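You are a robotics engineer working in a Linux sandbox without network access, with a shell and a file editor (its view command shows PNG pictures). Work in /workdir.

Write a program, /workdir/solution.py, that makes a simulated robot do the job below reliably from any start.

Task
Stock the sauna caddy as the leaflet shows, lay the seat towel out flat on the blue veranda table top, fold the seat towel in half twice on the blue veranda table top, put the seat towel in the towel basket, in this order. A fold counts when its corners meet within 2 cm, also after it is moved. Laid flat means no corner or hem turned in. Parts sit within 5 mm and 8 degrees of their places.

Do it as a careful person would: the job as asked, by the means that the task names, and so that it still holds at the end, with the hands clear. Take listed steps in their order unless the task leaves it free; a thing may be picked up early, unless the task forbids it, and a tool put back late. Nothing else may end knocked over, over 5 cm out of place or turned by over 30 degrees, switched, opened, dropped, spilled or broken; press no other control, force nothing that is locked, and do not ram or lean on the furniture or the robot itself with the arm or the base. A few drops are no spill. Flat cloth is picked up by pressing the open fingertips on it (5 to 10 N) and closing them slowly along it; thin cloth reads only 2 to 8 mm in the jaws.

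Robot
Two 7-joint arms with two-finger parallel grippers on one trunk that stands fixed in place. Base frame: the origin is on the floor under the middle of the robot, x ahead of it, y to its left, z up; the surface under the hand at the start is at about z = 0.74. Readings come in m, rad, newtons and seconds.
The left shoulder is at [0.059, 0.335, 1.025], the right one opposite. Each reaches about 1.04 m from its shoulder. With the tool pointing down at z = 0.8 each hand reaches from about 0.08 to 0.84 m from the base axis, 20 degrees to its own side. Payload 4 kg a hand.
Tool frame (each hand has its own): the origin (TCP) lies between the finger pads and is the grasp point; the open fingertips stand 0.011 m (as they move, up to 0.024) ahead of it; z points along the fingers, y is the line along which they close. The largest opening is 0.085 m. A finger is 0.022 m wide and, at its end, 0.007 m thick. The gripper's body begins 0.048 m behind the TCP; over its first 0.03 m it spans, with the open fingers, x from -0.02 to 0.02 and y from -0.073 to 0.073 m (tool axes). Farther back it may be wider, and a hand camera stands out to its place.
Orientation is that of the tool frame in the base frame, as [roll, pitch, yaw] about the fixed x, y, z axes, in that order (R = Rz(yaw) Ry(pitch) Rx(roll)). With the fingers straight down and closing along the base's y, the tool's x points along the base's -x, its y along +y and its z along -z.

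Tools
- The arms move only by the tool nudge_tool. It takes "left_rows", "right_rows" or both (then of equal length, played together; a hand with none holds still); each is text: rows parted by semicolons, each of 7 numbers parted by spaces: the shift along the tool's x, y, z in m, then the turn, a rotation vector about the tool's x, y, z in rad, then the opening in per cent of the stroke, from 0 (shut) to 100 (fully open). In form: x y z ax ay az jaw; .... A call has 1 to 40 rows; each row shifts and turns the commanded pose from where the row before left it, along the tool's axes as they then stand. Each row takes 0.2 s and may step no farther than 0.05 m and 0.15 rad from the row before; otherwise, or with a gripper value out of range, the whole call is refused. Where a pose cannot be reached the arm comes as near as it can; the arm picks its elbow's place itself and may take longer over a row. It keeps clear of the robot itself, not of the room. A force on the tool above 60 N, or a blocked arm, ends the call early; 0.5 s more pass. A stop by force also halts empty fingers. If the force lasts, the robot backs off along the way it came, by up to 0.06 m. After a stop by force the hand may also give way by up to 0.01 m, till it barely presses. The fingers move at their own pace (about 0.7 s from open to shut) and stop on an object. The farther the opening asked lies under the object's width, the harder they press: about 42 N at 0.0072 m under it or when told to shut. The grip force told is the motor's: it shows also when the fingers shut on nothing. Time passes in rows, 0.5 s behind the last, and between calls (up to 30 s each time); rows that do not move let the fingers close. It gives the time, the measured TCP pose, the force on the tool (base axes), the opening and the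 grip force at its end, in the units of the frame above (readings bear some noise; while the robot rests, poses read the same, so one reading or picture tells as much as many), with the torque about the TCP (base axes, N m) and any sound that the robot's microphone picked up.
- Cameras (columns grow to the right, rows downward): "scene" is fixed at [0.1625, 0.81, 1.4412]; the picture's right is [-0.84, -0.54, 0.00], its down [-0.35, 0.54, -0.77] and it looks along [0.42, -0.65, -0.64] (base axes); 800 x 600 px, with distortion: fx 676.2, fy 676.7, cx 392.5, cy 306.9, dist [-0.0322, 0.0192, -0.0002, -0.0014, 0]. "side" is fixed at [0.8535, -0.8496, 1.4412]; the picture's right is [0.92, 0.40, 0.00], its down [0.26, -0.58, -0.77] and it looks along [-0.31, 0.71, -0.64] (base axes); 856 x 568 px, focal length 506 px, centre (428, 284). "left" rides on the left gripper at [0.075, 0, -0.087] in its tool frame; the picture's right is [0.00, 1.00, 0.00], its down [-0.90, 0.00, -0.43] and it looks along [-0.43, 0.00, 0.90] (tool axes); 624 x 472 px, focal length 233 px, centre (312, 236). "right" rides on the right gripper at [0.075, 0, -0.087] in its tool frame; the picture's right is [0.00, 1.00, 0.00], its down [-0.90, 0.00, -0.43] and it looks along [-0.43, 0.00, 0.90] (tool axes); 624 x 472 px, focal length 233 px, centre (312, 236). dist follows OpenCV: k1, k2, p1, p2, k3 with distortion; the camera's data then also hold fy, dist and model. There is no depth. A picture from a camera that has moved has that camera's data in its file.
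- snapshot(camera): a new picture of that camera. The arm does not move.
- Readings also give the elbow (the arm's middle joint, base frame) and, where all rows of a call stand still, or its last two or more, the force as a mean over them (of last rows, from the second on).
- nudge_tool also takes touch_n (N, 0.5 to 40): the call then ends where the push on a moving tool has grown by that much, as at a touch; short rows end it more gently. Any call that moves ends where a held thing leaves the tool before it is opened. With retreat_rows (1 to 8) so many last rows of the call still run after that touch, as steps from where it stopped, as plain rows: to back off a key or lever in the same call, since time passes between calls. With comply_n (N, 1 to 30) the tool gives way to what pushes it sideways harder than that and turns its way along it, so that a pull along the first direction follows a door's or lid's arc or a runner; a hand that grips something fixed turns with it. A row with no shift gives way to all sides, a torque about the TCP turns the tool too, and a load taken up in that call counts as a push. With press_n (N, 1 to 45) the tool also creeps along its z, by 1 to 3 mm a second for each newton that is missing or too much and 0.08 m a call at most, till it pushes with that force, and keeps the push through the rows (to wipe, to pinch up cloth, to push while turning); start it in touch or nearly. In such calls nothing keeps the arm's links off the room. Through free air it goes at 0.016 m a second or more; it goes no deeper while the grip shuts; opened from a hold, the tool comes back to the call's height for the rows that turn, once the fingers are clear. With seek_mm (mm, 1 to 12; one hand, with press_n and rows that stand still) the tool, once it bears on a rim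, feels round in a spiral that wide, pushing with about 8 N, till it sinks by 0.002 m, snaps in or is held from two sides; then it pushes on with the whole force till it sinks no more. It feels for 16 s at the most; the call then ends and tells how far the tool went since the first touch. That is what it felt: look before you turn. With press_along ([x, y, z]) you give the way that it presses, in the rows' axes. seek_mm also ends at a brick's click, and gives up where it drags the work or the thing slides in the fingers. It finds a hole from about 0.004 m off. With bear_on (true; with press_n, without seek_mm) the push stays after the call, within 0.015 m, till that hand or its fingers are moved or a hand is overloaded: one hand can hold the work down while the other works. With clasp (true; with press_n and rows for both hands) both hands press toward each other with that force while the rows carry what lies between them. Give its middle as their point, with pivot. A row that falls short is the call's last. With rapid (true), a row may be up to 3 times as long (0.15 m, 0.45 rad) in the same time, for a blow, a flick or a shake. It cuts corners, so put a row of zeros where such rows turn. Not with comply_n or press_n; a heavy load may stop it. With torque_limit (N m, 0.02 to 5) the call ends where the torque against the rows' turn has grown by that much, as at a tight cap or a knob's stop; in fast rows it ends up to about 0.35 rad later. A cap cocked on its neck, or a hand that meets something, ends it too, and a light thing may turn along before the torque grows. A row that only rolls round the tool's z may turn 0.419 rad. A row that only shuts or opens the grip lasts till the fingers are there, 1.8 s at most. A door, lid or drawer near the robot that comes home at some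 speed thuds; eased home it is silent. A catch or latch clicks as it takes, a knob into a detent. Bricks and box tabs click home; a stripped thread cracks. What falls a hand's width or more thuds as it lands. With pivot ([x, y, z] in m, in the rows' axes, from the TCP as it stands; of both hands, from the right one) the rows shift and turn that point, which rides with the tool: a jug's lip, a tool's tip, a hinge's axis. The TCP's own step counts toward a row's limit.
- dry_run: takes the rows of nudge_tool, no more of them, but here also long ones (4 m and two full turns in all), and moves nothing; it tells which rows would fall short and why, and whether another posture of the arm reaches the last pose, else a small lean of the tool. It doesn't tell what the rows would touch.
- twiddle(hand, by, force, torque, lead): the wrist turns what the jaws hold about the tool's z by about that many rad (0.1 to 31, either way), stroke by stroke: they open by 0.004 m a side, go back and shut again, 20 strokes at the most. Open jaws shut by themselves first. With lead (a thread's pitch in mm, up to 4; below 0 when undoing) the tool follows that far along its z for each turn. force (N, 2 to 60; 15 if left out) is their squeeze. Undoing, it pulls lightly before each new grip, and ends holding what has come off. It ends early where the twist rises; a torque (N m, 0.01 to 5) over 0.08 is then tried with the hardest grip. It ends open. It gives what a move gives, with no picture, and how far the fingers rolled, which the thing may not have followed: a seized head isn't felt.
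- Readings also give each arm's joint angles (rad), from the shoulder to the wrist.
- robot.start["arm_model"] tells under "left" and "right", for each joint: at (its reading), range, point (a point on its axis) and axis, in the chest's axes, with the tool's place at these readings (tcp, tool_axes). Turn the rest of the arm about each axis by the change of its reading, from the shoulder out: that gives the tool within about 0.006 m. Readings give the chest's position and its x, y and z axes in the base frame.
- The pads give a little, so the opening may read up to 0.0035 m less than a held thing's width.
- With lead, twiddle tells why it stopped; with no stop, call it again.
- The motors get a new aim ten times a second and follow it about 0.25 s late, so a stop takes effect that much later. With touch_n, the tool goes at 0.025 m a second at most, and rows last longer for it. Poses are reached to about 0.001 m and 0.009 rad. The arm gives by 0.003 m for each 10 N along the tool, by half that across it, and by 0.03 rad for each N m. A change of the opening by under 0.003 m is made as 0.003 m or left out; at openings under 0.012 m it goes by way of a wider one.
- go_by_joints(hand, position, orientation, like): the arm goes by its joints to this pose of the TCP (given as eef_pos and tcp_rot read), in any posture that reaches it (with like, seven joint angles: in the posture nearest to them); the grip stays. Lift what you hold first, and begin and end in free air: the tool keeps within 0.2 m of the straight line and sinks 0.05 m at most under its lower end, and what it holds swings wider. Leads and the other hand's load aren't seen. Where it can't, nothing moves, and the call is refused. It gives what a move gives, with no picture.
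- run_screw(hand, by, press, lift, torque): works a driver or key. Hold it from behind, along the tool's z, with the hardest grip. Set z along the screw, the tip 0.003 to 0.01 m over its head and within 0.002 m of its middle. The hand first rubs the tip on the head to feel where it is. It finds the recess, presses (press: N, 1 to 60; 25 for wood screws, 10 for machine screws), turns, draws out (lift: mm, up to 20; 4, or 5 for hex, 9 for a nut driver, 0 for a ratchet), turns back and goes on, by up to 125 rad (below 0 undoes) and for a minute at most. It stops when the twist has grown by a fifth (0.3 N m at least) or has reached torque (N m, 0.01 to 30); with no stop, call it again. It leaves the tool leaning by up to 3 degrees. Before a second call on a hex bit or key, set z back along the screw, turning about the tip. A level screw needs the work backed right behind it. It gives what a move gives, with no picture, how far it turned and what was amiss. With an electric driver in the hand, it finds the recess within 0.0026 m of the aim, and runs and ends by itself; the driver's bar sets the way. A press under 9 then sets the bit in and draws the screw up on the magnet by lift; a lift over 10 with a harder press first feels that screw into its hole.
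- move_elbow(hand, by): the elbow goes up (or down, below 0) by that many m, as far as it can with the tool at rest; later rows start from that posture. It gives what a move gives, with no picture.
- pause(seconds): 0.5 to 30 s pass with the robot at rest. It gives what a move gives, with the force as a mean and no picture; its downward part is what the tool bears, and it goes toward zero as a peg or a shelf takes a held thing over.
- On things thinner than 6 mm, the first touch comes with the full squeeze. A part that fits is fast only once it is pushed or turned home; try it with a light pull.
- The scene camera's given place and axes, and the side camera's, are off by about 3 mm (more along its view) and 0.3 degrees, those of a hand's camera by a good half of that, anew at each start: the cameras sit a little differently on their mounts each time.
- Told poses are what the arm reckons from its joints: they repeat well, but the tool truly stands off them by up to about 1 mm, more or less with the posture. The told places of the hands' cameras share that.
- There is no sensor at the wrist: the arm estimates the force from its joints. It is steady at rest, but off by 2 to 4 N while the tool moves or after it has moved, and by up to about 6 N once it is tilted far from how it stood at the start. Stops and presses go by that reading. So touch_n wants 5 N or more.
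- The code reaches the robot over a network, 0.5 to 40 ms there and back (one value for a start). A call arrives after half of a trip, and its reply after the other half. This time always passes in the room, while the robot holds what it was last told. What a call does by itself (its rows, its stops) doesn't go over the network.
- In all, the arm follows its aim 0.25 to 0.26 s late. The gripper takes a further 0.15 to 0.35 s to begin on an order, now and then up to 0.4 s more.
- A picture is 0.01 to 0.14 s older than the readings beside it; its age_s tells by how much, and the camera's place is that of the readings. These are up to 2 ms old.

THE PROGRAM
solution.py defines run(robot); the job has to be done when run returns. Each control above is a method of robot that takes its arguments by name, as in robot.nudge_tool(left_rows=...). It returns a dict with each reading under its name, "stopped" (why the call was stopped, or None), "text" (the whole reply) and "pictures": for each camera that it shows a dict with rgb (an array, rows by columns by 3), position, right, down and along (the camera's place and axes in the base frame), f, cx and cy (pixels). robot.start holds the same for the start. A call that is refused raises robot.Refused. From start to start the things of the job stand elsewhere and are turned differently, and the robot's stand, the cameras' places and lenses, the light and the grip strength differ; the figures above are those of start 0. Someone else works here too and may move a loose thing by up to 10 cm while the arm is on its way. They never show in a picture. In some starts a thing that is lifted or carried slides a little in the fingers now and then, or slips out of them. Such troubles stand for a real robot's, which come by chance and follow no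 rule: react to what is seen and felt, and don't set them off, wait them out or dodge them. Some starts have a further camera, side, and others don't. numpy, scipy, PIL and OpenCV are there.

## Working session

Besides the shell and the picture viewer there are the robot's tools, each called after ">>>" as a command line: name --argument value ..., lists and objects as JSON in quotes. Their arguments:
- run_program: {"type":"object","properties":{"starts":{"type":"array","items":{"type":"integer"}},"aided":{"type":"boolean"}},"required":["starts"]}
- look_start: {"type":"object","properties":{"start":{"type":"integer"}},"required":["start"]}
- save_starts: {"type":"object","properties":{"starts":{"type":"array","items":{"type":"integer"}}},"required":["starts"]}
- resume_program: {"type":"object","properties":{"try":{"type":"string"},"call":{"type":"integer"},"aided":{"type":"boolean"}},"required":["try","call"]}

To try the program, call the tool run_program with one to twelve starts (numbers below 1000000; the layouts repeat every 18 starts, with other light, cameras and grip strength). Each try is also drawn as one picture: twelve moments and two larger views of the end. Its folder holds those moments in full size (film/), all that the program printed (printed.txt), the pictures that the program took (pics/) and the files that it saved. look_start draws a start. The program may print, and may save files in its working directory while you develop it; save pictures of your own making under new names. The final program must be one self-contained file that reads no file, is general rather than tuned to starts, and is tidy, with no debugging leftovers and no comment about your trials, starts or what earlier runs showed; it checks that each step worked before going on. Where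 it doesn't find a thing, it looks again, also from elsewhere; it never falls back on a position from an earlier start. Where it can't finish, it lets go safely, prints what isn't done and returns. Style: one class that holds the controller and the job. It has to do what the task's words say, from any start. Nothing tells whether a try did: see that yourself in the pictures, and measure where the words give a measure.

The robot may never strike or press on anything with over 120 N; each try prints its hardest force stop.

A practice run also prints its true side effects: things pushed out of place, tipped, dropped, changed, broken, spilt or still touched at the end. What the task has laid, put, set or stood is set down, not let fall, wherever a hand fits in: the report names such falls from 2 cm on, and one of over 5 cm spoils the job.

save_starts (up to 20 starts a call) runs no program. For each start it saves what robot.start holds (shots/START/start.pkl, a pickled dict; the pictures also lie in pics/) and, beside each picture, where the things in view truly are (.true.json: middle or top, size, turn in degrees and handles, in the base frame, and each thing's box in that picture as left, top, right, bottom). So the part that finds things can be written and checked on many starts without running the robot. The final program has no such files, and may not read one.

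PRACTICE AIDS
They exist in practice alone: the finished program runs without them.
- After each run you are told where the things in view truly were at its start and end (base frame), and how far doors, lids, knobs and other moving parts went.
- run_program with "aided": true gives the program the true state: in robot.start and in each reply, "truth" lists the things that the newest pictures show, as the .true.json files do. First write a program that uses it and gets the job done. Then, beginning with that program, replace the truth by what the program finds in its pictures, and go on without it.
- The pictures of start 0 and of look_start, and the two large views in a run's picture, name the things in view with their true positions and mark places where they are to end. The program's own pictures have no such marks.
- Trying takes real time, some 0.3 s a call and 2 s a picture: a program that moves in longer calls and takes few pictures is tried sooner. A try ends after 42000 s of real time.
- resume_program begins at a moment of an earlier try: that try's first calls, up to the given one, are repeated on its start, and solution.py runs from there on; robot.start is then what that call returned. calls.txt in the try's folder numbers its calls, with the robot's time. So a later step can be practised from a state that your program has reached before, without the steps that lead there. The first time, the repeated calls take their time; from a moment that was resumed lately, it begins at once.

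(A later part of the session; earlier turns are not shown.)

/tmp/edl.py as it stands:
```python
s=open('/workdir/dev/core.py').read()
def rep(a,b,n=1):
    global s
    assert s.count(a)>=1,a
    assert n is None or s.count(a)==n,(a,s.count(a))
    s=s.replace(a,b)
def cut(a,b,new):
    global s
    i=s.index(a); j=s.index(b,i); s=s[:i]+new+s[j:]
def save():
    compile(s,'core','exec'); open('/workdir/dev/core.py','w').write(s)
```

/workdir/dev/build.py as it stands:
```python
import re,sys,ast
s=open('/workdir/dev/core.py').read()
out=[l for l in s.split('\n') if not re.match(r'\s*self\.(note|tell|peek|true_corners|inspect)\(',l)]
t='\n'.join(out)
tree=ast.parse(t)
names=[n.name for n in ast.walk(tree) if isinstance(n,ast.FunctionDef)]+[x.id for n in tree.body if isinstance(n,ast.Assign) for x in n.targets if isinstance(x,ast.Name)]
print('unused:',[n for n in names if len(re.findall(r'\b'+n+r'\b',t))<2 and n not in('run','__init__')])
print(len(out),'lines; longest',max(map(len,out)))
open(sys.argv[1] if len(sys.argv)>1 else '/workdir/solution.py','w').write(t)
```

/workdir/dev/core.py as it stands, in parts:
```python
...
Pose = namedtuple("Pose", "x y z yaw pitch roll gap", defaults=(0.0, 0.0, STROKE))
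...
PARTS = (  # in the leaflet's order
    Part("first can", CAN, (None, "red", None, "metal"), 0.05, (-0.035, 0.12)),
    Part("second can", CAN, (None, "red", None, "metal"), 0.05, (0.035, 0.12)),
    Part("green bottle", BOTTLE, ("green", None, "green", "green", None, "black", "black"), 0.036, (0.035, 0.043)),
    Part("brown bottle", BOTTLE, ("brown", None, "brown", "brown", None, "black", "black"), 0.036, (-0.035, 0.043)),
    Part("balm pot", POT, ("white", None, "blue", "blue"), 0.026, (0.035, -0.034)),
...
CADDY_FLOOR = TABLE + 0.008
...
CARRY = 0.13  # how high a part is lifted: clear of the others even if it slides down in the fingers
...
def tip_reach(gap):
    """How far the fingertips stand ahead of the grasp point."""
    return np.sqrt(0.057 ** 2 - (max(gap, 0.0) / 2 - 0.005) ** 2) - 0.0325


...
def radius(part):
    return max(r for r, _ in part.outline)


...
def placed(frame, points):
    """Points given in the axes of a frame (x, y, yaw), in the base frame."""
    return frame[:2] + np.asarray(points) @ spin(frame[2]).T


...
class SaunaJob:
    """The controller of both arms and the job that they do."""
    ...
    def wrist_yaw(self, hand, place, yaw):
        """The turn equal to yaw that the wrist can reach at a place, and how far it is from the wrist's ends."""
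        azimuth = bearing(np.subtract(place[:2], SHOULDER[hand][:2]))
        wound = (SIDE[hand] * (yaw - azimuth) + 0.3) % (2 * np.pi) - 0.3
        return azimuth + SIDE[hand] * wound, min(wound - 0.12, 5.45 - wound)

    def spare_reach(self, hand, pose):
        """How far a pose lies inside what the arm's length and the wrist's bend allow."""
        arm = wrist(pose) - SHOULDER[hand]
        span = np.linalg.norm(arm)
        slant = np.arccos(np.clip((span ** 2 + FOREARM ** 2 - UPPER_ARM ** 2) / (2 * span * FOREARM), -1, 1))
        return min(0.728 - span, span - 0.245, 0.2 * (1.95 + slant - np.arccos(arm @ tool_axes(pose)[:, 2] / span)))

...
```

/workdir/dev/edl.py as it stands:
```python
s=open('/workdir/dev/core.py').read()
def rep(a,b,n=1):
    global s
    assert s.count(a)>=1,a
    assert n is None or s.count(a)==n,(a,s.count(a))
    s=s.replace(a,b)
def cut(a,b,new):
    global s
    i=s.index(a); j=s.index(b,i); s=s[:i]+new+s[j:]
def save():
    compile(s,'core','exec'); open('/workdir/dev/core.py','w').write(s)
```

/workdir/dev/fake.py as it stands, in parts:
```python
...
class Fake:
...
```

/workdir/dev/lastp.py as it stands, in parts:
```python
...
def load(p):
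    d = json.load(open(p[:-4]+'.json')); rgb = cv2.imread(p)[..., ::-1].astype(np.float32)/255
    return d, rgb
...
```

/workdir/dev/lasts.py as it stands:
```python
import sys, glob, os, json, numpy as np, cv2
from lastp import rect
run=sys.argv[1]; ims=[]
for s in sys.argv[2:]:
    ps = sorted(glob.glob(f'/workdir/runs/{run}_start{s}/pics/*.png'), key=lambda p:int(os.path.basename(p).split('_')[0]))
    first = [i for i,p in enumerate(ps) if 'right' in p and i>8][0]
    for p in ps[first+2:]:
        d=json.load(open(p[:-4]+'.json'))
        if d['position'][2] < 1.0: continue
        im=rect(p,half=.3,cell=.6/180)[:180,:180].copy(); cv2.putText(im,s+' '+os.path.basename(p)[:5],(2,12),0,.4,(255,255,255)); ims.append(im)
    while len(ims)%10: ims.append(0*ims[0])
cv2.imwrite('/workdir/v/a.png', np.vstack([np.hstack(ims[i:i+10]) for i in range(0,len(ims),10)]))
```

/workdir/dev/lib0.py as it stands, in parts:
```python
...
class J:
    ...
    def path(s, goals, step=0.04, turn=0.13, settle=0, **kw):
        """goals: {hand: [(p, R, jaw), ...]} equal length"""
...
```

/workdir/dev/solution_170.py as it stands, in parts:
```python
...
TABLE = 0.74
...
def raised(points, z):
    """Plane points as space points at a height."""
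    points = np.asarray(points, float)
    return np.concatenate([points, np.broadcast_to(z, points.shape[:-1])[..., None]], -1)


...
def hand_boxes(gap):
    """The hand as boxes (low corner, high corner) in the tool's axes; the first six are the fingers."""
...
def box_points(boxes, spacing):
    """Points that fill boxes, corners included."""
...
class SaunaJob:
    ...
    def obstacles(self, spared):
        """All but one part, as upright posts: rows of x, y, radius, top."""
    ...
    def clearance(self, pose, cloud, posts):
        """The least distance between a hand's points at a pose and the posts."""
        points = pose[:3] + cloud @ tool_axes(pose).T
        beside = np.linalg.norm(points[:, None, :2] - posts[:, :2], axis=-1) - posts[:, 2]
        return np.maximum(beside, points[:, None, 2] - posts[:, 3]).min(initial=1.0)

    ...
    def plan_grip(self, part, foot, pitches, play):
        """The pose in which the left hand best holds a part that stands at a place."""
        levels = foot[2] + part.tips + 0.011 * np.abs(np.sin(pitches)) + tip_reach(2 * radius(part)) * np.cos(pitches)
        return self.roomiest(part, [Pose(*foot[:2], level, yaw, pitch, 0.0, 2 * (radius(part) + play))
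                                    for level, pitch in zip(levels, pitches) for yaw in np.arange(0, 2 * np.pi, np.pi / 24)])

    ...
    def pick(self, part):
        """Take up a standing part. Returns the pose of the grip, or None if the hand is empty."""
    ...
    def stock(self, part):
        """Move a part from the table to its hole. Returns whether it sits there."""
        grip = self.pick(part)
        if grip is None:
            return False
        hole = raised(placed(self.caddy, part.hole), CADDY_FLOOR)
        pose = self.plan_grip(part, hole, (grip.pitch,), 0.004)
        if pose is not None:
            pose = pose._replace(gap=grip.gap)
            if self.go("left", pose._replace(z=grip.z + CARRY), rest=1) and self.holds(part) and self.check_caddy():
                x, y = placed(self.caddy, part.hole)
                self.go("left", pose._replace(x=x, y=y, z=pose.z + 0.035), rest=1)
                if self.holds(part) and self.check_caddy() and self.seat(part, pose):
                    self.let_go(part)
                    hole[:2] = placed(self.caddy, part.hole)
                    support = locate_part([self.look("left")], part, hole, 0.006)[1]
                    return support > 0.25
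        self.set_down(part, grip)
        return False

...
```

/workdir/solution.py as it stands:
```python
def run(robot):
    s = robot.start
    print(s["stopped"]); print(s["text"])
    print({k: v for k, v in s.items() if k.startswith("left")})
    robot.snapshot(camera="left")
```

>>> resume_program --try "170_start159" --call 105

```text
start 159: the program ran to its end; ended at 185 s after 1 calls; force stops 0; side effects: caddy balm is still touched; picture: runs/174_start159/film.png
truly, at the start (base frame, m): sauna caddy middle [0.575, 0.432, 0.751], turned 130.0 degrees; brown scent bottle middle [0.452, 0.006, 0.785], turned 74.0 degrees; green scent bottle middle [0.684, -0.064, 0.785], turned 176.0 degrees; grey scent bottle middle [0.457, 0.066, 0.785], turned 70.0 degrees; foot balm pot middle [0.464, 0.151, 0.766], turned 89.0 degrees; round yellow soap middle [0.558, 0.054, 0.758], turned -31.0 degrees; round bath brush middle [0.597, 0.216, 0.773], turned -114.0 degrees; berry cordial can middle [0.685, 0.188, 0.786], turned -30.0 degrees; berry cordial can middle [0.657, 0.086, 0.786], turned -31.0 degrees; seat towel middle [0.546, -0.115, 0.759], its own corners [[0.556, -0.01, 0.741], [0.611, -0.158, 0.741], [0.492, -0.23, 0.742], [0.447, -0.064, 0.756]], 27% lying open; blue veranda table top top [0.72, -0.05, 0.74], turned -90.0 degrees; towel basket top [0.59, -0.401, 0.745], turned -96.0 degrees; sauna caddy leaflet middle [0.884, 0.228, 0.873], turned -94.0 degrees; towel basket middle [0.59, -0.401, 0.76], turned -96.0 degrees
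truly, at the end (base frame, m): sauna caddy middle [0.575, 0.432, 0.751], turned 130.0 degrees; brown scent bottle middle [0.565, 0.378, 0.793], turned 81.0 degrees; green scent bottle middle [0.52, 0.43, 0.793], turned 138.0 degrees; grey scent bottle middle [0.457, 0.066, 0.785], turned 70.0 degrees; foot balm pot middle [0.463, 0.152, 0.898], turned 89.0 degrees; round yellow soap middle [0.558, 0.054, 0.758], turned -31.0 degrees; round bath brush middle [0.597, 0.216, 0.773], turned -114.0 degrees; berry cordial can middle [0.461, 0.38, 0.794], turned 52.0 degrees; berry cordial can middle [0.507, 0.326, 0.794], turned -31.0 degrees; seat towel middle [0.546, -0.115, 0.759], its own corners [[0.556, -0.01, 0.741], [0.611, -0.158, 0.741], [0.492, -0.23, 0.742], [0.447, -0.064, 0.756]], 27% lying open; blue veranda table top top [0.72, -0.05, 0.74], turned -90.0 degrees; towel basket top [0.59, -0.401, 0.745], turned -96.0 degrees; towel basket middle [0.59, -0.401, 0.76], turned -96.0 degrees; sauna caddy leaflet middle [0.884, 0.228, 0.873], turned -94.0 degrees
None
t: 185.0
left_eef_pos: [0.4635, 0.1515, 0.9133]
left_tcp_rot: [-3.138, -0.005, -1.705]
left_ft_force: [-0.6, -0.2, -1.4]
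left_wrist_torque: [0.21, -0.07, -0.06]
left_gripper_width: 0.0413
left_finger_force: 18.4
left_joint angles: [0.094, 0.497, -0.461, 1.723, 0.255, 0.976, 1.056]
left_elbow: [0.258, 0.317, 1.3961]
right_eef_pos: [0.4001, -0.2997, 1.1201]
right_tcp_rot: [3.139, -0.002, 2.941]
right_ft_force: [0.6, 0.1, -1.9]
right_wrist_torque: [-0.1, 0.12, -0.18]
right_gripper_width: 0.0852
right_finger_force: 0.1
right_joint angles: [-0.358, 0.089, -0.487, 1.541, 0.04, 1.524, 2.812]
right_elbow: [0.0902, -0.3479, 1.444]
left joints allow a turn about the tool's z of: [2.793, -5.411]
chest position: [-0.0001, -0.0, 1.0247]
chest axes: [[1.0, 0.0, 0.0], [0.0, 1.0, 0.0], [0.0, 0.0, 1.0]]
{'left_eef_pos': [0.4635, 0.1515, 0.9133], 'left_tcp_rot': [-3.138, -0.005, -1.705], 'left_ft_force': [-0.6, -0.2, -1.4], 'left_wrist_torque': [0.21, -0.07, -0.06], 'left_gripper_width': 0.0413, 'left_finger_force': 18.4, 'left_joint angles': [0.094, 0.497, -0.461, 1.723, 0.255, 0.976, 1.056], 'left_elbow': [0.258, 0.317, 1.3961], "left joints allow a turn about the tool's z of": [2.793, -5.411]}
```

```bash
cd /workdir; cp dev/solution_170.py solution.py; cmp solution.py runs/170_start156/solution.py && echo restored; for d in $(ls -d runs/17[1-9]*); do echo == $d; cat $d/printed.txt; ls $d/pics | tail -3; done
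```

```text
restored
== runs/171_start162
None
t: 50.5
left_eef_pos: [0.6095, 0.1582, 0.8442]
left_tcp_rot: [-3.141, -0.003, -0.918]
left_ft_force: [-0.1, 1.9, -1.1]
left_wrist_torque: [-0.19, 0.04, 0.06]
left_gripper_width: 0.0508
left_finger_force: 18.1
left_joint angles: [0.18, 0.827, -0.23, 1.292, 0.195, 1.042, 0.482]
left_elbow: [0.3652, 0.2799, 1.3109]
right_eef_pos: [0.3998, -0.3003, 1.1199]
right_tcp_rot: [3.142, 0.0, 2.938]
right_ft_force: [0.5, 0.2, 0.3]
right_wrist_torque: [-0.12, 0.03, -0.08]
right_gripper_width: 0.0852
right_finger_force: 0.1
right_joint angles: [-0.51, 0.101, -0.665, 1.538, 0.063, 1.524, 2.784]
right_elbow: [0.0899, -0.3551, 1.4438]
left joints allow a turn about the tool's z of: [2.967, -4.189]
chest position: [-0.0, 0.0, 1.0247]
chest axes: [[1.0, 0.0, 0.0], [0.0, 1.0, 0.0], [0.0, 0.0, 1.0]]
{'left_eef_pos': [0.6095, 0.1582, 0.8442], 'left_tcp_rot': [-3.141, -0.003, -0.918], 'left_ft_force': [-0.1, 1.9, -1.1], 'left_wrist_torque': [-0.19, 0.04, 0.06], 'left_gripper_width': 0.0508, 'left_finger_force': 18.1, 'left_joint angles': [0.18, 0.827, -0.23, 1.292, 0.195, 1.042, 0.482], 'left_elbow': [0.3652, 0.2799, 1.3109], "left joints allow a turn about the tool's z of": [2.967, -4.189]}
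033_left.json
033_left.png
== runs/172_start162
None
t: 101.6
left_eef_pos: [0.6095, 0.1583, 0.8451]
left_tcp_rot: [-3.141, 0.004, -1.833]
left_ft_force: [-1.4, 0.8, 0.6]
left_wrist_torque: [-0.07, -0.18, 0.02]
left_gripper_width: 0.0508
left_finger_force: 18.2
left_joint angles: [0.087, 0.859, -0.426, 1.279, 0.367, 1.079, 1.278]
left_elbow: [0.3762, 0.3079, 1.3009]
right_eef_pos: [0.3998, -0.3003, 1.1199]
right_tcp_rot: [3.142, 0.0, 2.938]
right_ft_force: [0.6, -1.2, 0.1]
right_wrist_torque: [0.13, 0.14, -0.02]
right_gripper_width: 0.0852
right_finger_force: 0.1
right_joint angles: [-0.51, 0.101, -0.663, 1.538, 0.063, 1.524, 2.784]
right_elbow: [0.0899, -0.3551, 1.4438]
left joints allow a turn about the tool's z of: [2.094, -5.236]
chest position: [-0.0, 0.0, 1.0247]
chest axes: [[1.0, 0.0, 0.0], [0.0, 1.0, 0.0], [0.0, 0.0, 1.0]]
{'left_eef_pos': [0.6095, 0.1583, 0.8451], 'left_tcp_rot': [-3.141, 0.004, -1.833], 'left_ft_force': [-1.4, 0.8, 0.6], 'left_wrist_torque': [-0.07, -0.18, 0.02], 'left_gripper_width': 0.0508, 'left_finger_force': 18.2, 'left_joint angles': [0.087, 0.859, -0.426, 1.279, 0.367, 1.079, 1.278], 'left_elbow': [0.3762, 0.3079, 1.3009], "left joints allow a turn about the tool's z of": [2.094, -5.236]}
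062_left.json
062_left.png
== runs/173_start159
stopped in row 3 (left hand): the held thing left the tool; the commanded pose is now the measured one
t: 71.1
left_eef_pos: [0.6855, 0.187, 0.94]
left_tcp_rot: [-3.136, 0.005, 0.4]
left_ft_force: [-1.0, 0.2, -0.8]
left_wrist_torque: [0.15, -0.16, 0.23]
left_gripper_width: 0.0461
left_finger_force: 0.0
left_joint angles: [0.264, 0.904, 0.119, 0.78, -0.093, 1.468, -0.579]
left_elbow: [0.381, 0.249, 1.2841]
right_eef_pos: [0.4002, -0.2998, 1.1201]
right_tcp_rot: [3.139, -0.002, 2.941]
right_ft_force: [0.6, 0.0, -0.5]
right_wrist_torque: [0.06, 0.13, -0.02]
right_gripper_width: 0.0852
right_finger_force: 0.1
right_joint angles: [-0.36, 0.089, -0.489, 1.541, 0.04, 1.524, 2.812]
right_elbow: [0.0902, -0.3479, 1.444]
left joints allow a turn about the tool's z of: [4.014, -2.618]
chest position: [-0.0001, -0.0, 1.0247]
chest axes: [[1.0, 0.0, 0.0], [0.0, 1.0, 0.0], [0.0, 0.0, 1.0]]
stopped in row 3 (left hand): the held thing left the tool; the commanded pose is now the measured one
{'left_eef_pos': [0.6855, 0.187, 0.94], 'left_tcp_rot': [-3.136, 0.005, 0.4], 'left_ft_force': [-1.0, 0.2, -0.8], 'left_wrist_torque': [0.15, -0.16, 0.23], 'left_gripper_width': 0.0461, 'left_finger_force': 0.0, 'left_joint angles': [0.264, 0.904, 0.119, 0.78, -0.093, 1.468, -0.579], 'left_elbow': [0.381, 0.249, 1.2841], "left joints allow a turn about the tool's z of": [4.014, -2.618]}
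053_left.json
053_left.png
== runs/174_start159
None
t: 185.0
left_eef_pos: [0.4635, 0.1515, 0.9133]
left_tcp_rot: [-3.138, -0.005, -1.705]
left_ft_force: [-0.6, -0.2, -1.4]
left_wrist_torque: [0.21, -0.07, -0.06]
left_gripper_width: 0.0413
left_finger_force: 18.4
left_joint angles: [0.094, 0.497, -0.461, 1.723, 0.255, 0.976, 1.056]
left_elbow: [0.258, 0.317, 1.3961]
right_eef_pos: [0.4001, -0.2997, 1.1201]
right_tcp_rot: [3.139, -0.002, 2.941]
right_ft_force: [0.6, 0.1, -1.9]
right_wrist_torque: [-0.1, 0.12, -0.18]
right_gripper_width: 0.0852
right_finger_force: 0.1
right_joint angles: [-0.358, 0.089, -0.487, 1.541, 0.04, 1.524, 2.812]
right_elbow: [0.0902, -0.3479, 1.444]
left joints allow a turn about the tool's z of: [2.793, -5.411]
chest position: [-0.0001, -0.0, 1.0247]
chest axes: [[1.0, 0.0, 0.0], [0.0, 1.0, 0.0], [0.0, 0.0, 1.0]]
{'left_eef_pos': [0.4635, 0.1515, 0.9133], 'left_tcp_rot': [-3.138, -0.005, -1.705], 'left_ft_force': [-0.6, -0.2, -1.4], 'left_wrist_torque': [0.21, -0.07, -0.06], 'left_gripper_width': 0.0413, 'left_finger_force': 18.4, 'left_joint angles': [0.094, 0.497, -0.461, 1.723, 0.255, 0.976, 1.056], 'left_elbow': [0.258, 0.317, 1.3961], "left joints allow a turn about the tool's z of": [2.793, -5.411]}
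130_left.json
130_left.png
```

```bash
cd /workdir; for s in 156 157 158 159 160 161 162 163 164 165; do d=runs/170_start$s; echo $s $(stat -c %y $d/solution.py | cut -c12-19) $(ls -tr --time-style=full-iso -l $d/pics | sed -n 2p | awk '{print substr($7,1,8)}') $(stat -c %y $d/film.png | cut -c12-19); done; cat dev/fake.py | head -40; python3 - <<'EOF'
import pickle
L=pickle.load(open('/workdir/dev/layouts.pkl','rb'))
print(type(L),len(L)); k=list(L)[0] if isinstance(L,dict) else 0; print(k,L[k])
EOF
python3 - <<'EOF'
import glob,os
for s in range(144,156):
    ps=sorted(glob.glob(f'/workdir/runs/162_start{s}/pics/*.png'),key=lambda p:int(os.path.basename(p).split('_')[0]))
    first=[i for i,p in enumerate(ps) if 'right' in os.path.basename(p) and i>8][0]
    print(s,len([p for p in ps[:first] if not os.path.basename(p).startswith('000')]),end='; ')
EOF
```

```text
156 21:19:36 00:00:00 00:00:00
157 21:19:00 00:00:00 00:00:00
158 21:19:35 00:00:00 00:00:00
159 21:19:00 00:00:00 00:00:00
160 21:19:35 00:00:00 00:00:00
161 21:18:59 00:00:00 00:00:00
162 21:18:56 00:00:00 00:00:00
163 21:19:00 00:00:00 00:00:00
164 21:18:59 00:00:00 00:00:00
165 21:19:33 00:00:00 00:00:00
"""A stand-in robot that follows the rows exactly and shows a recorded picture: finds plain bugs before a real try."""
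from rd import *
import types
class Fake:
    class Refused(Exception): pass
    def __init__(s):
        s.start = pickle.load(open('/workdir/shots/0/start.pkl', 'rb')); s.st = {k: v for k, v in s.start.items() if k not in ('pictures',)}
        s.st.update(stopped=None, text='')
    def nudge_tool(s, **kw):
        n = set()
        for h in SIDE:
            if h + '_rows' in kw:
                p = np.array(s.st[h + '_eef_pos'], float); R = Rotation.from_euler('xyz', s.st[h + '_tcp_rot'])
                rows = np.array([r.split() for r in kw[h + '_rows'].split(';')], float); n.add(len(rows)); assert len(rows) <= 40
                for r in rows:
                    assert np.linalg.norm(r[:3]) <= 0.05 * (1 + 2 * kw.get("rapid", 0)) and np.linalg.norm(r[3:6]) <= 0.15, r
                    p = p + R.apply(r[:3]); R = R * Rotation.from_rotvec(r[3:6])
                s.st.update({h + '_eef_pos': list(p), h + '_tcp_rot': list(R.as_euler('xyz')), h + '_gripper_width': max(0.005, r[6] * 0.00085)})
        assert len(n) == 1
        return dict(s.st)
    def go_by_joints(s, hand, position, orientation, like):
        s.st.update({hand + '_eef_pos': position, hand + '_tcp_rot': orientation}); return dict(s.st)
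    def pause(s, **kw): return dict(s.st)
    def snapshot(s, camera):
        return dict(s.st, pictures={camera: s.start['pictures'][camera]})
<class 'dict'> 18
0 {'caddy': array([0.6235, 0.3961, 4.5895]), 'leaflet': array([ 0.8188,  0.3163, -0.031 ]), 'basket': array([ 0.5893, -0.4182, -0.006 ]), 'front': 0.3730000000000002, 'site': array([ 0.57 , -0.005])}
144 40; 145 40; 146 40; 147 46; 148 46; 149 46; 150 46; 151 40; 152 40; 153 40; 154 46; 155 52; 
```

```bash
cd /workdir/dev; cat > hr.py <<'EOF'
from fake import *
import core, time, json, glob
L=pickle.load(open('/workdir/dev/layouts.pkl','rb'))
for k in sorted(L):
    j=core.SaunaJob(Fake()); j.caddy=L[k]['caddy']; j.leaflet=L[k]['leaflet']; out=[]
    for part in PARTS:
        hole=placed(j.caddy,part.hole); r=[]
        for pitch in (0,.2,-.2,.35,-.35):
            level=CADDY_FLOOR+part.tips+.011*abs(np.sin(pitch))+tip_reach(2*radius(part))*np.cos(pitch)
            r.append(max(min(j.spare_reach('left',Pose(*hole,level+l,y,pitch)) for l in (0,CARRY)) for y in np.arange(0,2*np.pi,np.pi/24) if j.wrist_yaw('left',hole,y)[1]>0))
        out.append(r)
    out=np.round(1000*np.array(out)).astype(int)
    print(k,'upright spare per part',out[:,0],'worst per pitch',out.min(0))
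EOF
timeout 60 python3 hr.py; grep -n "def pick" -A16 core.py; ls ../shots/0 ../shots/0/pics | head -20
```

```text
0 upright spare per part [ -2  11  86  72 161 141 185 191] worst per pitch [ -2  57  58 102 104]
1 upright spare per part [125  78 127 166 167 180 181 181] worst per pitch [ 78 136 137 181 183]
2 upright spare per part [145 144 179 180 146 146  68  70] worst per pitch [ 68 127 126 153 152]
3 upright spare per part [119 125 187 188 170 166 112 109] worst per pitch [109 161 160 163 163]
4 upright spare per part [117 173 182 164 172 180 168 131] worst per pitch [117 160 159 160 160]
5 upright spare per part [ 52  56 131 127 180 173 168 162] worst per pitch [ 52 109 111 153 157]
6 upright spare per part [145 155 184 179 131 155  85  57] worst per pitch [ 57 116 115 151 149]
7 upright spare per part [157 160 188 185 114 130  55  38] worst per pitch [ 38  97  97 139 138]
8 upright spare per part [ 99 109 168 164 183 186 124 107] worst per pitch [ 99 157 158 167 167]
9 upright spare per part [ 91  96 163 161 193 184 128 119] worst per pitch [ 91 149 150 169 169]
10 upright spare per part [ 76 109 165 137 190 170 195 148] worst per pitch [ 76 134 134 179 179]
11 upright spare per part [ 91 100 165 161 192 184 133 116] worst per pitch [ 91 148 149 169 169]
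12 upright spare per part [143 157 185 177 131 165 100  62] worst per pitch [ 62 121 120 151 151]
13 upright spare per part [154 168 182 176 130 188 152  90] worst per pitch [ 90 149 148 161 161]
14 upright spare per part [ 71  80 156 145 188 178 153 137] worst per pitch [ 71 129 130 174 176]
15 upright spare per part [177 170 177 165 151 117  59  87] worst per pitch [ 59 118 118 163 165]
16 upright spare per part [ 55  82 145 122 188 187 173 166] worst per pitch [ 55 112 111 140 139]
17 upright spare per part [ 53  35 107 127 170 172 173 194] worst per pitch [ 35  94  95 139 141]
1085:    def pick(self, part):
1086-        """Take up a standing part. Returns the pose of the grip, or None if the hand is empty."""
1087-        foot = raised(self.loose[part], TABLE)
1088-        grip = self.plan_grip(part, foot, (0.0, 0.2, -0.2, 0.35, -0.35), 0.008)
1089-        if grip is None:
1090-            return None
1091-        self.hover(grip)
1092-        seen, support = locate_part([self.look("left")], part, foot, 0.012)
1093-        self.note("hover", part.name, np.round(grip, 3), np.round((seen - foot) * 1000, 1), round(support, 2))
1094-        return self.take(part, grip._replace(x=seen[0], y=seen[1])) if support > 0.3 else None
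1095-
1096-    def check_caddy(self):
1097-        """Look whether the caddy still stands where it stood, and follow it if it has moved a little."""
1098-        frame, support = self.fit_caddy([self.look("left")], self.caddy, (4, 2, 1.5))
1099-        self.note("caddy", np.round((frame - self.caddy) * 1000, 1), round(support, 2))
1100-        if support > 0.4:
1101-            self.caddy = frame
../shots/0:
pics
start.pkl

../shots/0/pics:
000_left.json
000_left.png
000_left.true.json
000_right.json
000_right.png
000_right.true.json
000_scene.json
000_scene.png
000_scene.true.json
000_side.json
000_side.png
000_side.true.json
```

```bash
cd /workdir/dev; cat > e_.py <<'EOF'
from edl import *
rep('''    def pick(self, part):
        """Take up a standing part. Returns the pose of the grip, or None if the hand is empty."""
        foot = raised(self.loose[part], TABLE)
        grip = self.plan_grip(part, foot, (0.0, 0.2, -0.2, 0.35, -0.35), 0.008)
''','''    def pick(self, part, hole):
        """Take up a standing part with a lean that also reaches its hole. Returns the pose of the grip, or None if the hand is empty."""
        foot = raised(self.loose[part], TABLE)
        pitches = [pitch for pitch in (0.0, 0.2, -0.2, 0.35, -0.35) if self.plan_grip(part, hole, (pitch,), 0.004)]
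        grip = self.plan_grip(part, foot, pitches, 0.008) if pitches else None
''')
rep('''        grip = self.pick(part)
        if grip is None:
            return False
        hole = raised(placed(self.caddy, part.hole), CADDY_FLOOR)
''','''        hole = raised(placed(self.caddy, part.hole), CADDY_FLOOR)
        grip = self.pick(part, hole)
        if grip is None:
            return False
''')
save()
EOF
python3 e_.py && python3 build.py /tmp/cand3.py && diff solution_170.py /tmp/cand3.py; grep -n "\.pick(" /tmp/cand3.py
cat > hr2.py <<'EOF'
from fake import *
import importlib.util, time
spec=importlib.util.spec_from_file_location('c','/tmp/cand3.py'); S=importlib.util.module_from_spec(spec); spec.loader.exec_module(S)
L=pickle.load(open('/workdir/dev/layouts.pkl','rb'))[0]
j=S.SaunaJob(Fake()); j.caddy=L['caddy']; j.leaflet=L['leaflet']
j.loose=dict(zip(S.PARTS,np.array([(.609,.159),(.716,.054),(.739,.134),(.557,.236),(.453,.125),(.589,.069),(.47,-.024),(.493,.202)])))
S.locate_part=lambda v,p,f,s:(f,1); j.take=lambda p,g:g
p=S.PARTS[0]; hole=S.raised(S.placed(j.caddy,p.hole),S.CADDY_FLOOR); t=time.time(); g=j.pick(p,hole); print(np.round(g,3),time.time()-t)
q=j.plan_grip(p,hole,(g.pitch,),.004); print(np.round(q,3), [round(j.clearance(x,S.box_points(S.hand_boxes(x.gap),.012),j.obstacles(p)),3) for x in (g,q)])
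EOF
timeout 60 python3 hr2.py
python3 - <<'EOF'
import glob,os,collections,time
R=collections.defaultdict(list)
for d in glob.glob('/workdir/runs/*_start*'):
    try:
        n=int(os.path.basename(d).split('_')[0]); L=open(d+'/calls.txt').read().strip().split('\n')
        R[n].append((os.path.getmtime(d+'/solution.py'),float(L[0].split()[1]),float(L[-1].split()[1]),os.path.getctime(d+'/film.png')))
    except Exception as e: pass
for n in sorted(R):
    if len(R[n])>1 and n>85:
        t0=min(r[0] for r in R[n]); print(n,len(R[n]),[(int(r[2]),round((r[3]-t0)/60)) for r in sorted(R[n],key=lambda r:r[2])])
EOF
```

```text
unused: []
1862 lines; longest 149
1076,1077c1076,1077
<     def pick(self, part):
<         """Take up a standing part. Returns the pose of the grip, or None if the hand is empty."""
---
>     def pick(self, part, hole):
>         """Take up a standing part with a lean that also reaches its hole. Returns the pose of the grip, or None if the hand is empty."""
1079c1079,1080
<         grip = self.plan_grip(part, foot, (0.0, 0.2, -0.2, 0.35, -0.35), 0.008)
---
>         pitches = [pitch for pitch in (0.0, 0.2, -0.2, 0.35, -0.35) if self.plan_grip(part, hole, (pitch,), 0.004)]
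>         grip = self.plan_grip(part, foot, pitches, 0.008) if pitches else None
1111c1112,1113
<         grip = self.pick(part)
---
>         hole = raised(placed(self.caddy, part.hole), CADDY_FLOOR)
>         grip = self.pick(part, hole)
1114d1115
<         hole = raised(placed(self.caddy, part.hole), CADDY_FLOOR)
1113:        grip = self.pick(part, hole)
[0.609 0.159 0.812 1.178 0.2   0.    0.069] 1.597364902496338
[0.747 0.416 0.82  1.178 0.2   0.    0.061] [np.float64(0.02), np.float64(0.033)]
93 12 [(485, 734), (565, 734), (600, 734), (623, 734), (633, 734), (649, 734), (728, 734), (743, 734), (811, 734), (836, 734), (845, 734), (876, 734)]
113 12 [(348, 8), (435, 20), (506, 22), (538, 26), (552, 28), (568, 26), (622, 35), (857, 44), (1110, 63), (1126, 64), (1235, 63), (1298, 63)]
127 12 [(331, 10), (358, 10), (614, 33), (627, 32), (659, 37), (674, 42), (687, 42), (709, 42), (780, 48), (1019, 53), (1207, 64), (1455, 70)]
141 10 [(490, 10), (538, 11), (888, 32), (888, 32), (895, 34), (918, 34), (950, 36), (1011, 34), (1136, 43), (1724, 61)]
150 12 [(1540, 57), (1669, 61), (1691, 61), (1856, 69), (1859, 79), (1894, 79), (1926, 74), (1928, 71), (1975, 78), (2098, 73), (2118, 78), (2240, 79)]
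152 12 [(539, 23), (608, 26), (622, 27), (674, 29), (710, 30), (737, 31), (787, 29), (830, 32), (933, 42), (1023, 50), (1041, 41), (1043, 45)]
162 12 [(561, 20), (633, 22), (649, 26), (677, 28), (710, 30), (725, 28), (731, 28), (761, 28), (797, 32), (1270, 57), (1528, 70), (1751, 76)]
170 10 [(552, 30), (622, 34), (661, 34), (691, 37), (730, 40), (738, 41), (800, 42), (831, 45), (844, 40), (880, 45)]
```

```bash
cd /workdir; cp /tmp/cand3.py solution.py && cp solution.py dev/solution_175.py && cp dev/core.py dev/core_175.py && python3 -c "import solution; print('imports')"
```

```text
imports
```

>>> run_program --starts '[180,198,166]'

```text
start 180: the program ran to its end; ended at 1733 s after 721 calls; force stops 0; side effects: none; picture: runs/175_start180/film.png
truly, at the start (base frame, m): sauna caddy middle [0.624, 0.397, 0.751], turned -97.0 degrees; brown scent bottle middle [0.557, 0.236, 0.785], turned -179.0 degrees; green scent bottle middle [0.739, 0.134, 0.785], turned -42.0 degrees; grey scent bottle middle [0.589, 0.069, 0.785], turned 160.0 degrees; foot balm pot middle [0.453, 0.125, 0.766], turned 87.0 degrees; round yellow soap middle [0.47, -0.024, 0.758], turned 64.0 degrees; round bath brush middle [0.493, 0.202, 0.773], turned 22.0 degrees; berry cordial can middle [0.609, 0.159, 0.786], turned -103.0 degrees; berry cordial can middle [0.716, 0.054, 0.786], turned 119.0 degrees; seat towel middle [0.546, -0.115, 0.759], its own corners [[0.556, -0.01, 0.741], [0.611, -0.158, 0.741], [0.492, -0.231, 0.742], [0.447, -0.064, 0.756]], 27% lying open; blue veranda table top top [0.72, -0.05, 0.74], turned -90.0 degrees; towel basket top [0.595, -0.42, 0.745], turned -90.0 degrees; towel basket middle [0.595, -0.42, 0.76],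 turned -90.0 degrees
truly, at the end (base frame, m): sauna caddy middle [0.624, 0.397, 0.751], turned -97.0 degrees; brown scent bottle middle [0.67, 0.427, 0.793], turned 158.0 degrees; green scent bottle middle [0.662, 0.358, 0.793], turned -12.0 degrees; grey scent bottle middle [0.594, 0.436, 0.793], turned 159.0 degrees; foot balm pot middle [0.586, 0.367, 0.774], turned 86.0 degrees; round yellow soap middle [0.518, 0.444, 0.766], turned 64.0 degrees; round bath brush middle [0.51, 0.376, 0.781], turned 22.0 degrees; berry cordial can middle [0.739, 0.349, 0.794], turned -125.0 degrees; berry cordial can middle [0.747, 0.417, 0.794], turned 119.0 degrees; seat towel middle [0.597, -0.424, 0.75], its own corners [[0.486, -0.499, 0.751], [0.519, -0.482, 0.748], [0.491, -0.498, 0.749], [0.498, -0.504, 0.752]], 26% lying open; blue veranda table top top [0.72, -0.05, 0.74], turned -90.0 degrees; towel basket top [0.595, -0.42, 0.745], turned -90.0 degrees; towel basket middle [0.595, -0.42, 0.76], turned -90.0 degrees

start 198: the program ran to its end; ended at 1906 s after 810 calls; force stops 1, the hardest at 62 N; side effects: none; picture: runs/175_start198/film.png
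truly, at the start (base frame, m): sauna caddy middle [0.624, 0.397, 0.751], turned -97.0 degrees; brown scent bottle middle [0.557, 0.236, 0.785], turned -179.0 degrees; green scent bottle middle [0.739, 0.134, 0.785], turned -42.0 degrees; grey scent bottle middle [0.589, 0.069, 0.785], turned 160.0 degrees; foot balm pot middle [0.453, 0.125, 0.766], turned 87.0 degrees; round yellow soap middle [0.47, -0.024, 0.758], turned 64.0 degrees; round bath brush middle [0.493, 0.202, 0.773], turned 22.0 degrees; berry cordial can middle [0.609, 0.159, 0.786], turned -103.0 degrees; berry cordial can middle [0.716, 0.054, 0.786], turned 119.0 degrees; seat towel middle [0.546, -0.115, 0.759], its own corners [[0.556, -0.01, 0.741], [0.611, -0.158, 0.741], [0.492, -0.231, 0.742], [0.447, -0.064, 0.756]], 27% lying open; blue veranda table top top [0.72, -0.05, 0.74], turned -90.0 degrees; towel basket top [0.595, -0.42, 0.745], turned -90.0 degrees
truly, at the end (base frame, m): sauna caddy middle [0.624, 0.397, 0.751], turned -97.0 degrees; brown scent bottle middle [0.672, 0.427, 0.793], turned -142.0 degrees; green scent bottle middle [0.661, 0.357, 0.793], turned -12.0 degrees; grey scent bottle middle [0.594, 0.435, 0.793], turned 160.0 degrees; foot balm pot middle [0.587, 0.367, 0.774], turned 86.0 degrees; round yellow soap middle [0.517, 0.445, 0.766], turned 64.0 degrees; round bath brush middle [0.509, 0.375, 0.781], turned 22.0 degrees; berry cordial can middle [0.739, 0.347, 0.794], turned -125.0 degrees; berry cordial can middle [0.748, 0.417, 0.794], turned 120.0 degrees; seat towel middle [0.605, -0.42, 0.749], its own corners [[0.496, -0.499, 0.748], [0.5, -0.494, 0.747], [0.503, -0.495, 0.746], [0.511, -0.504, 0.757]], 26% lying open; blue veranda table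 top top [0.72, -0.05, 0.74], turned -90.0 degrees; towel basket top [0.595, -0.42, 0.745], turned -90.0 degrees; towel basket middle [0.595, -0.42, 0.76], turned -90.0 degrees

start 166: the program ran to its end; ended at 1898 s after 812 calls; force stops 0; side effects: none; picture: runs/175_start166/film.png
truly, at the start (base frame, m): sauna caddy middle [0.493, 0.472, 0.751], turned 64.0 degrees; brown scent bottle middle [0.674, 0.212, 0.785], turned 88.0 degrees; green scent bottle middle [0.622, 0.14, 0.785], turned -108.0 degrees; grey scent bottle middle [0.534, 0.159, 0.785], turned 113.0 degrees; foot balm pot middle [0.396, 0.123, 0.766], turned 169.0 degrees; round yellow soap middle [0.348, 0.047, 0.758], turned -174.0 degrees; round bath brush middle [0.362, 0.207, 0.773], turned -112.0 degrees; berry cordial can middle [0.523, 0.257, 0.786], turned -95.0 degrees; berry cordial can middle [0.642, 0.049, 0.786], turned -125.0 degrees; seat towel middle [0.446, -0.065, 0.759], its own corners [[0.456, 0.04, 0.741], [0.511, -0.108, 0.741], [0.392, -0.181, 0.742], [0.347, -0.014, 0.756]], 27% lying open; blue veranda table top top [0.62, 0.0, 0.74], turned -90.0 degrees; towel basket top [0.488, -0.379, 0.745], turned -107.0 degrees; sauna caddy leaflet middle [0.845, 0.383, 0.873], turned -89.0 degrees; towel basket middle [0.488, -0.379, 0.76], turned -107.0 degrees
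truly, at the end (base frame, m): sauna caddy middle [0.493, 0.472, 0.751], turned 64.0 degrees; brown scent bottle middle [0.439, 0.459, 0.793], turned 58.0 degrees; green scent bottle middle [0.471, 0.522, 0.793], turned -3.0 degrees; grey scent bottle middle [0.508, 0.426, 0.793], turned 112.0 degrees; foot balm pot middle [0.539, 0.487, 0.774], turned 165.0 degrees; round yellow soap middle [0.578, 0.391, 0.766], turned -174.0 degrees; round bath brush middle [0.608, 0.455, 0.781], turned -113.0 degrees; berry cordial can middle [0.401, 0.558, 0.794], turned -162.0 degrees; berry cordial can middle [0.37, 0.493, 0.794], turned -122.0 degrees; seat towel middle [0.514, -0.081, 0.749], its own corners [[0.696, 0.083, 0.741], [0.638, -0.262, 0.751], [0.435, -0.245, 0.741], [0.369, 0.128, 0.745]], 71% lying open; blue veranda table top top [0.62, 0.0, 0.74], turned -90.0 degrees; towel basket top [0.488, -0.379, 0.745], turned -107.0 degrees; towel basket middle [0.488, -0.379, 0.76], turned -107.0 degrees
Not done: lay the towel flat; fold it once; fold it again; put it in the basket
```

```bash
cd /workdir/dev; timeout 20 python3 lasts.py 175 180 198 166; cmp ../solution.py ../runs/175_start180/solution.py && echo same; tail -n 3 ../runs/175_start*/printed.txt
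```

```text
same
==> ../runs/175_start166/printed.txt <==
Not done: lay the towel flat; fold it once; fold it again; put it in the basket

==> ../runs/175_start180/printed.txt <==

==> ../runs/175_start198/printed.txt <==
```

View /workdir/v/a.png

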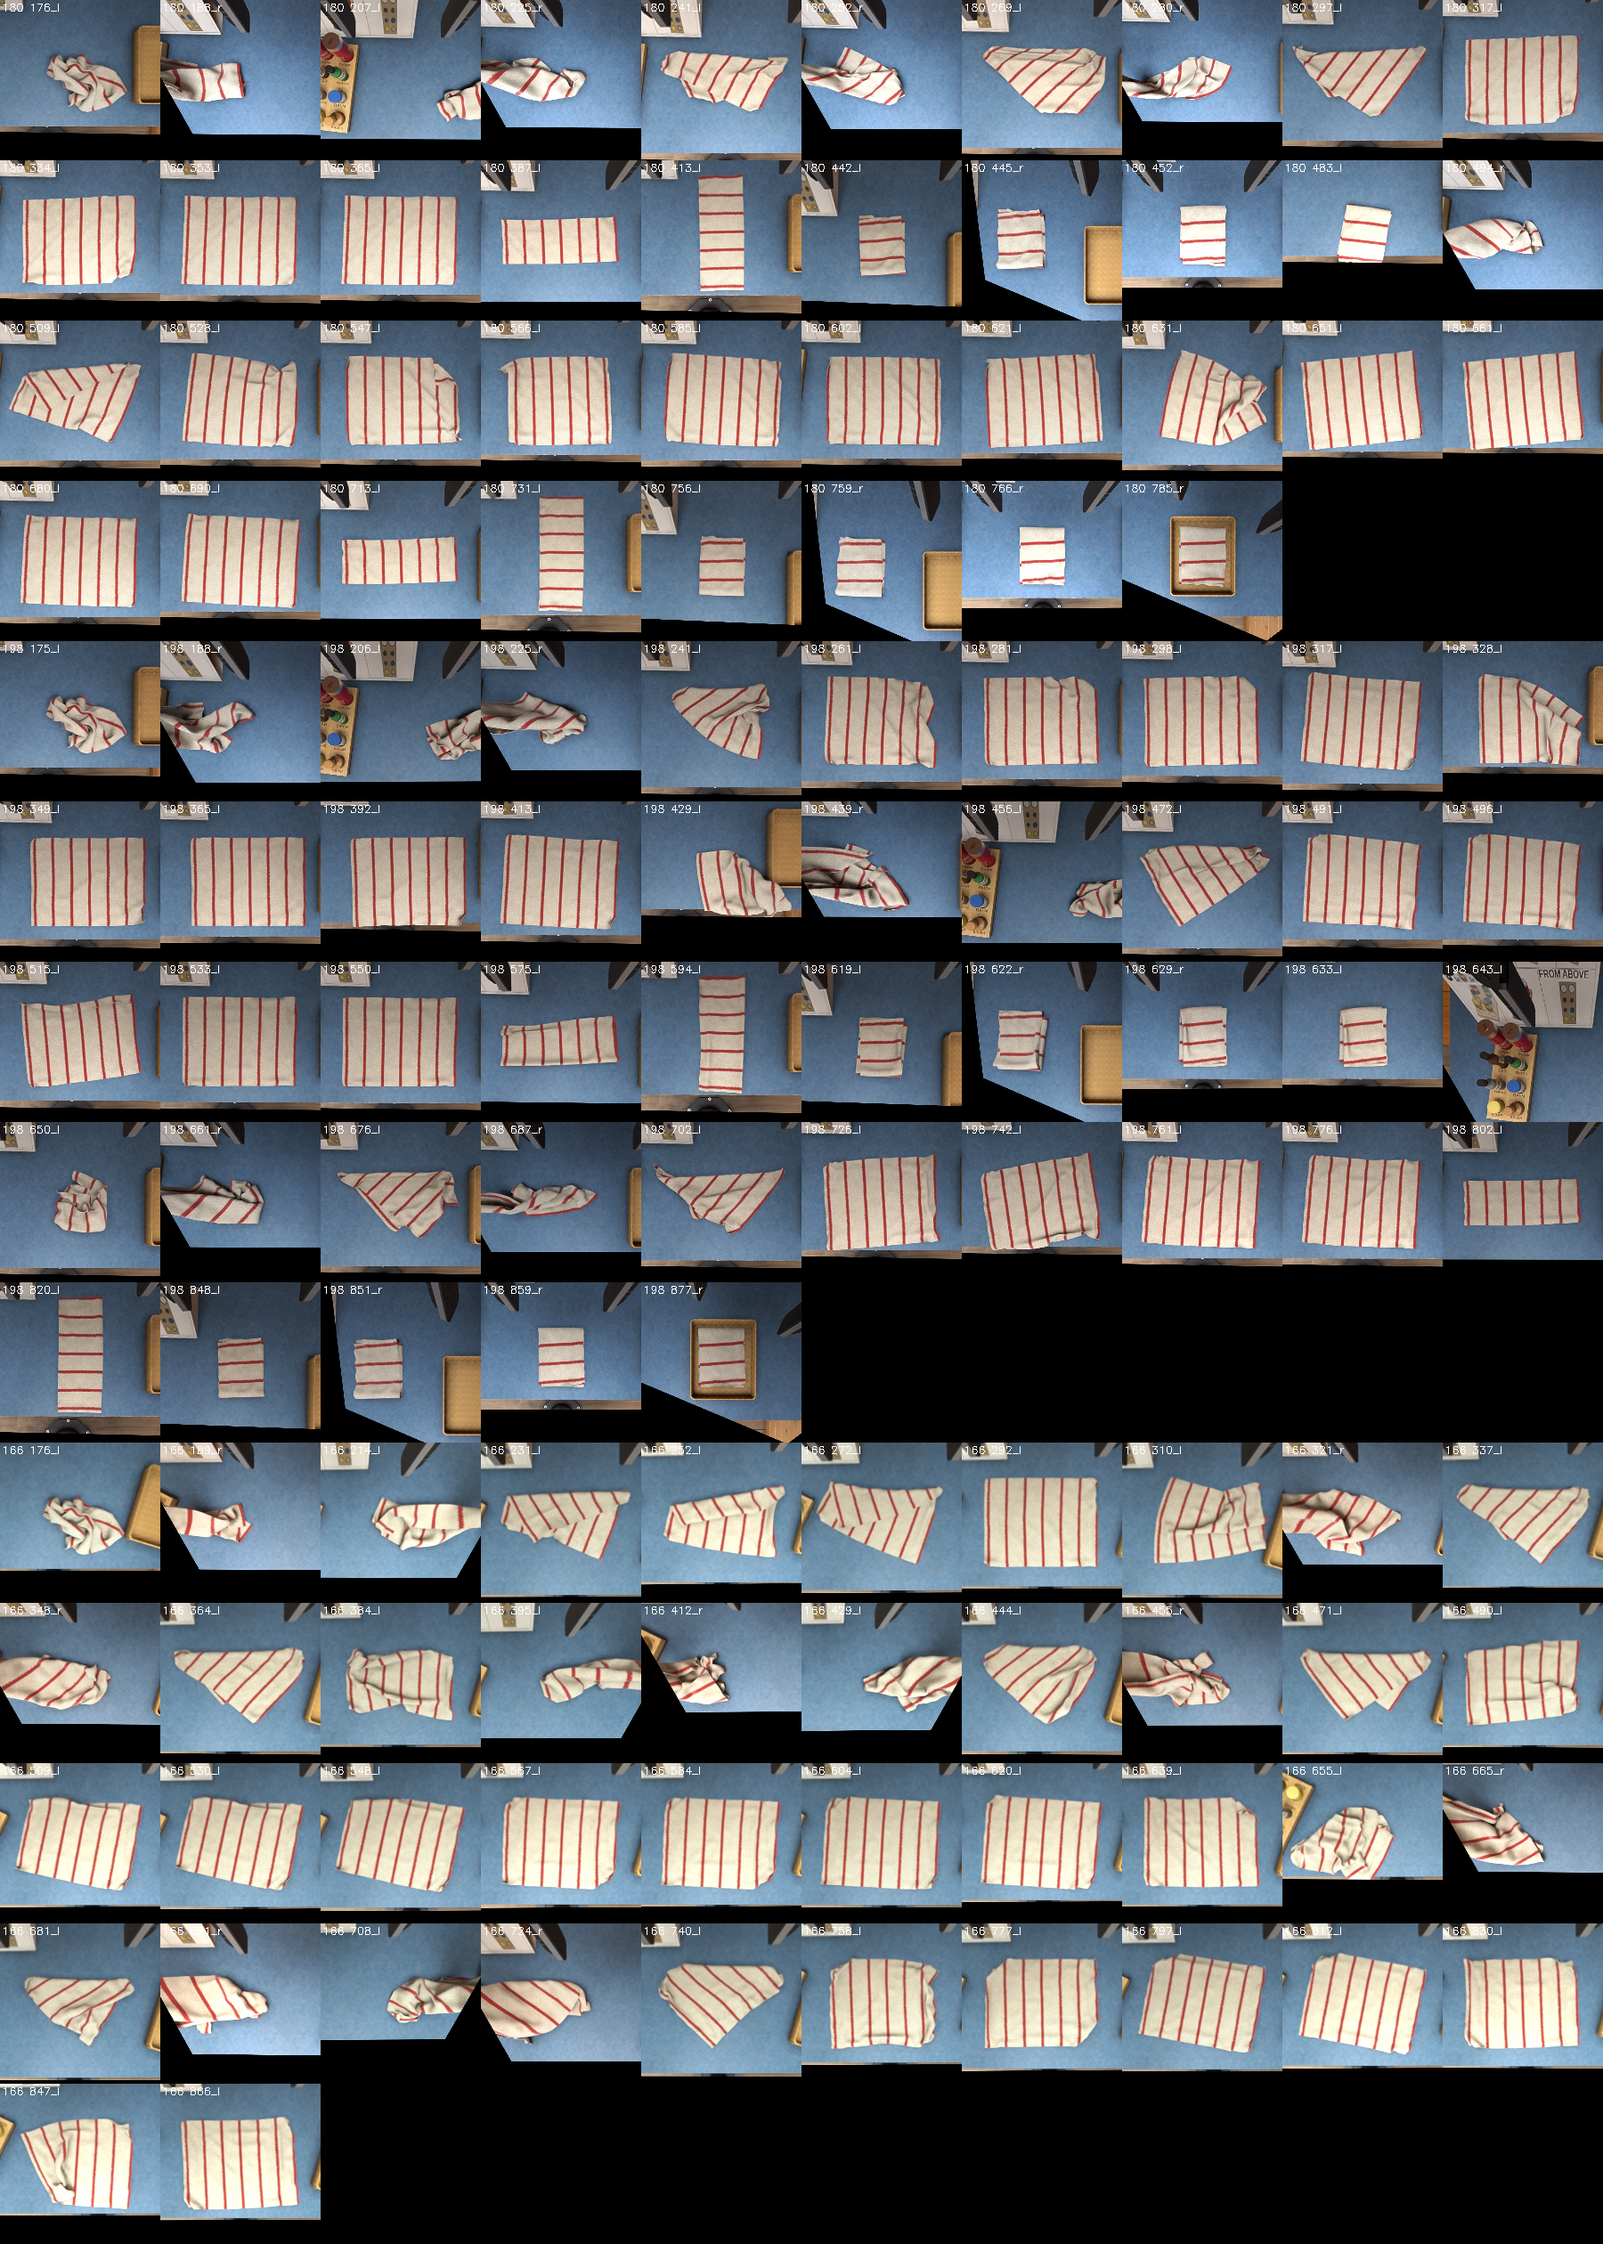

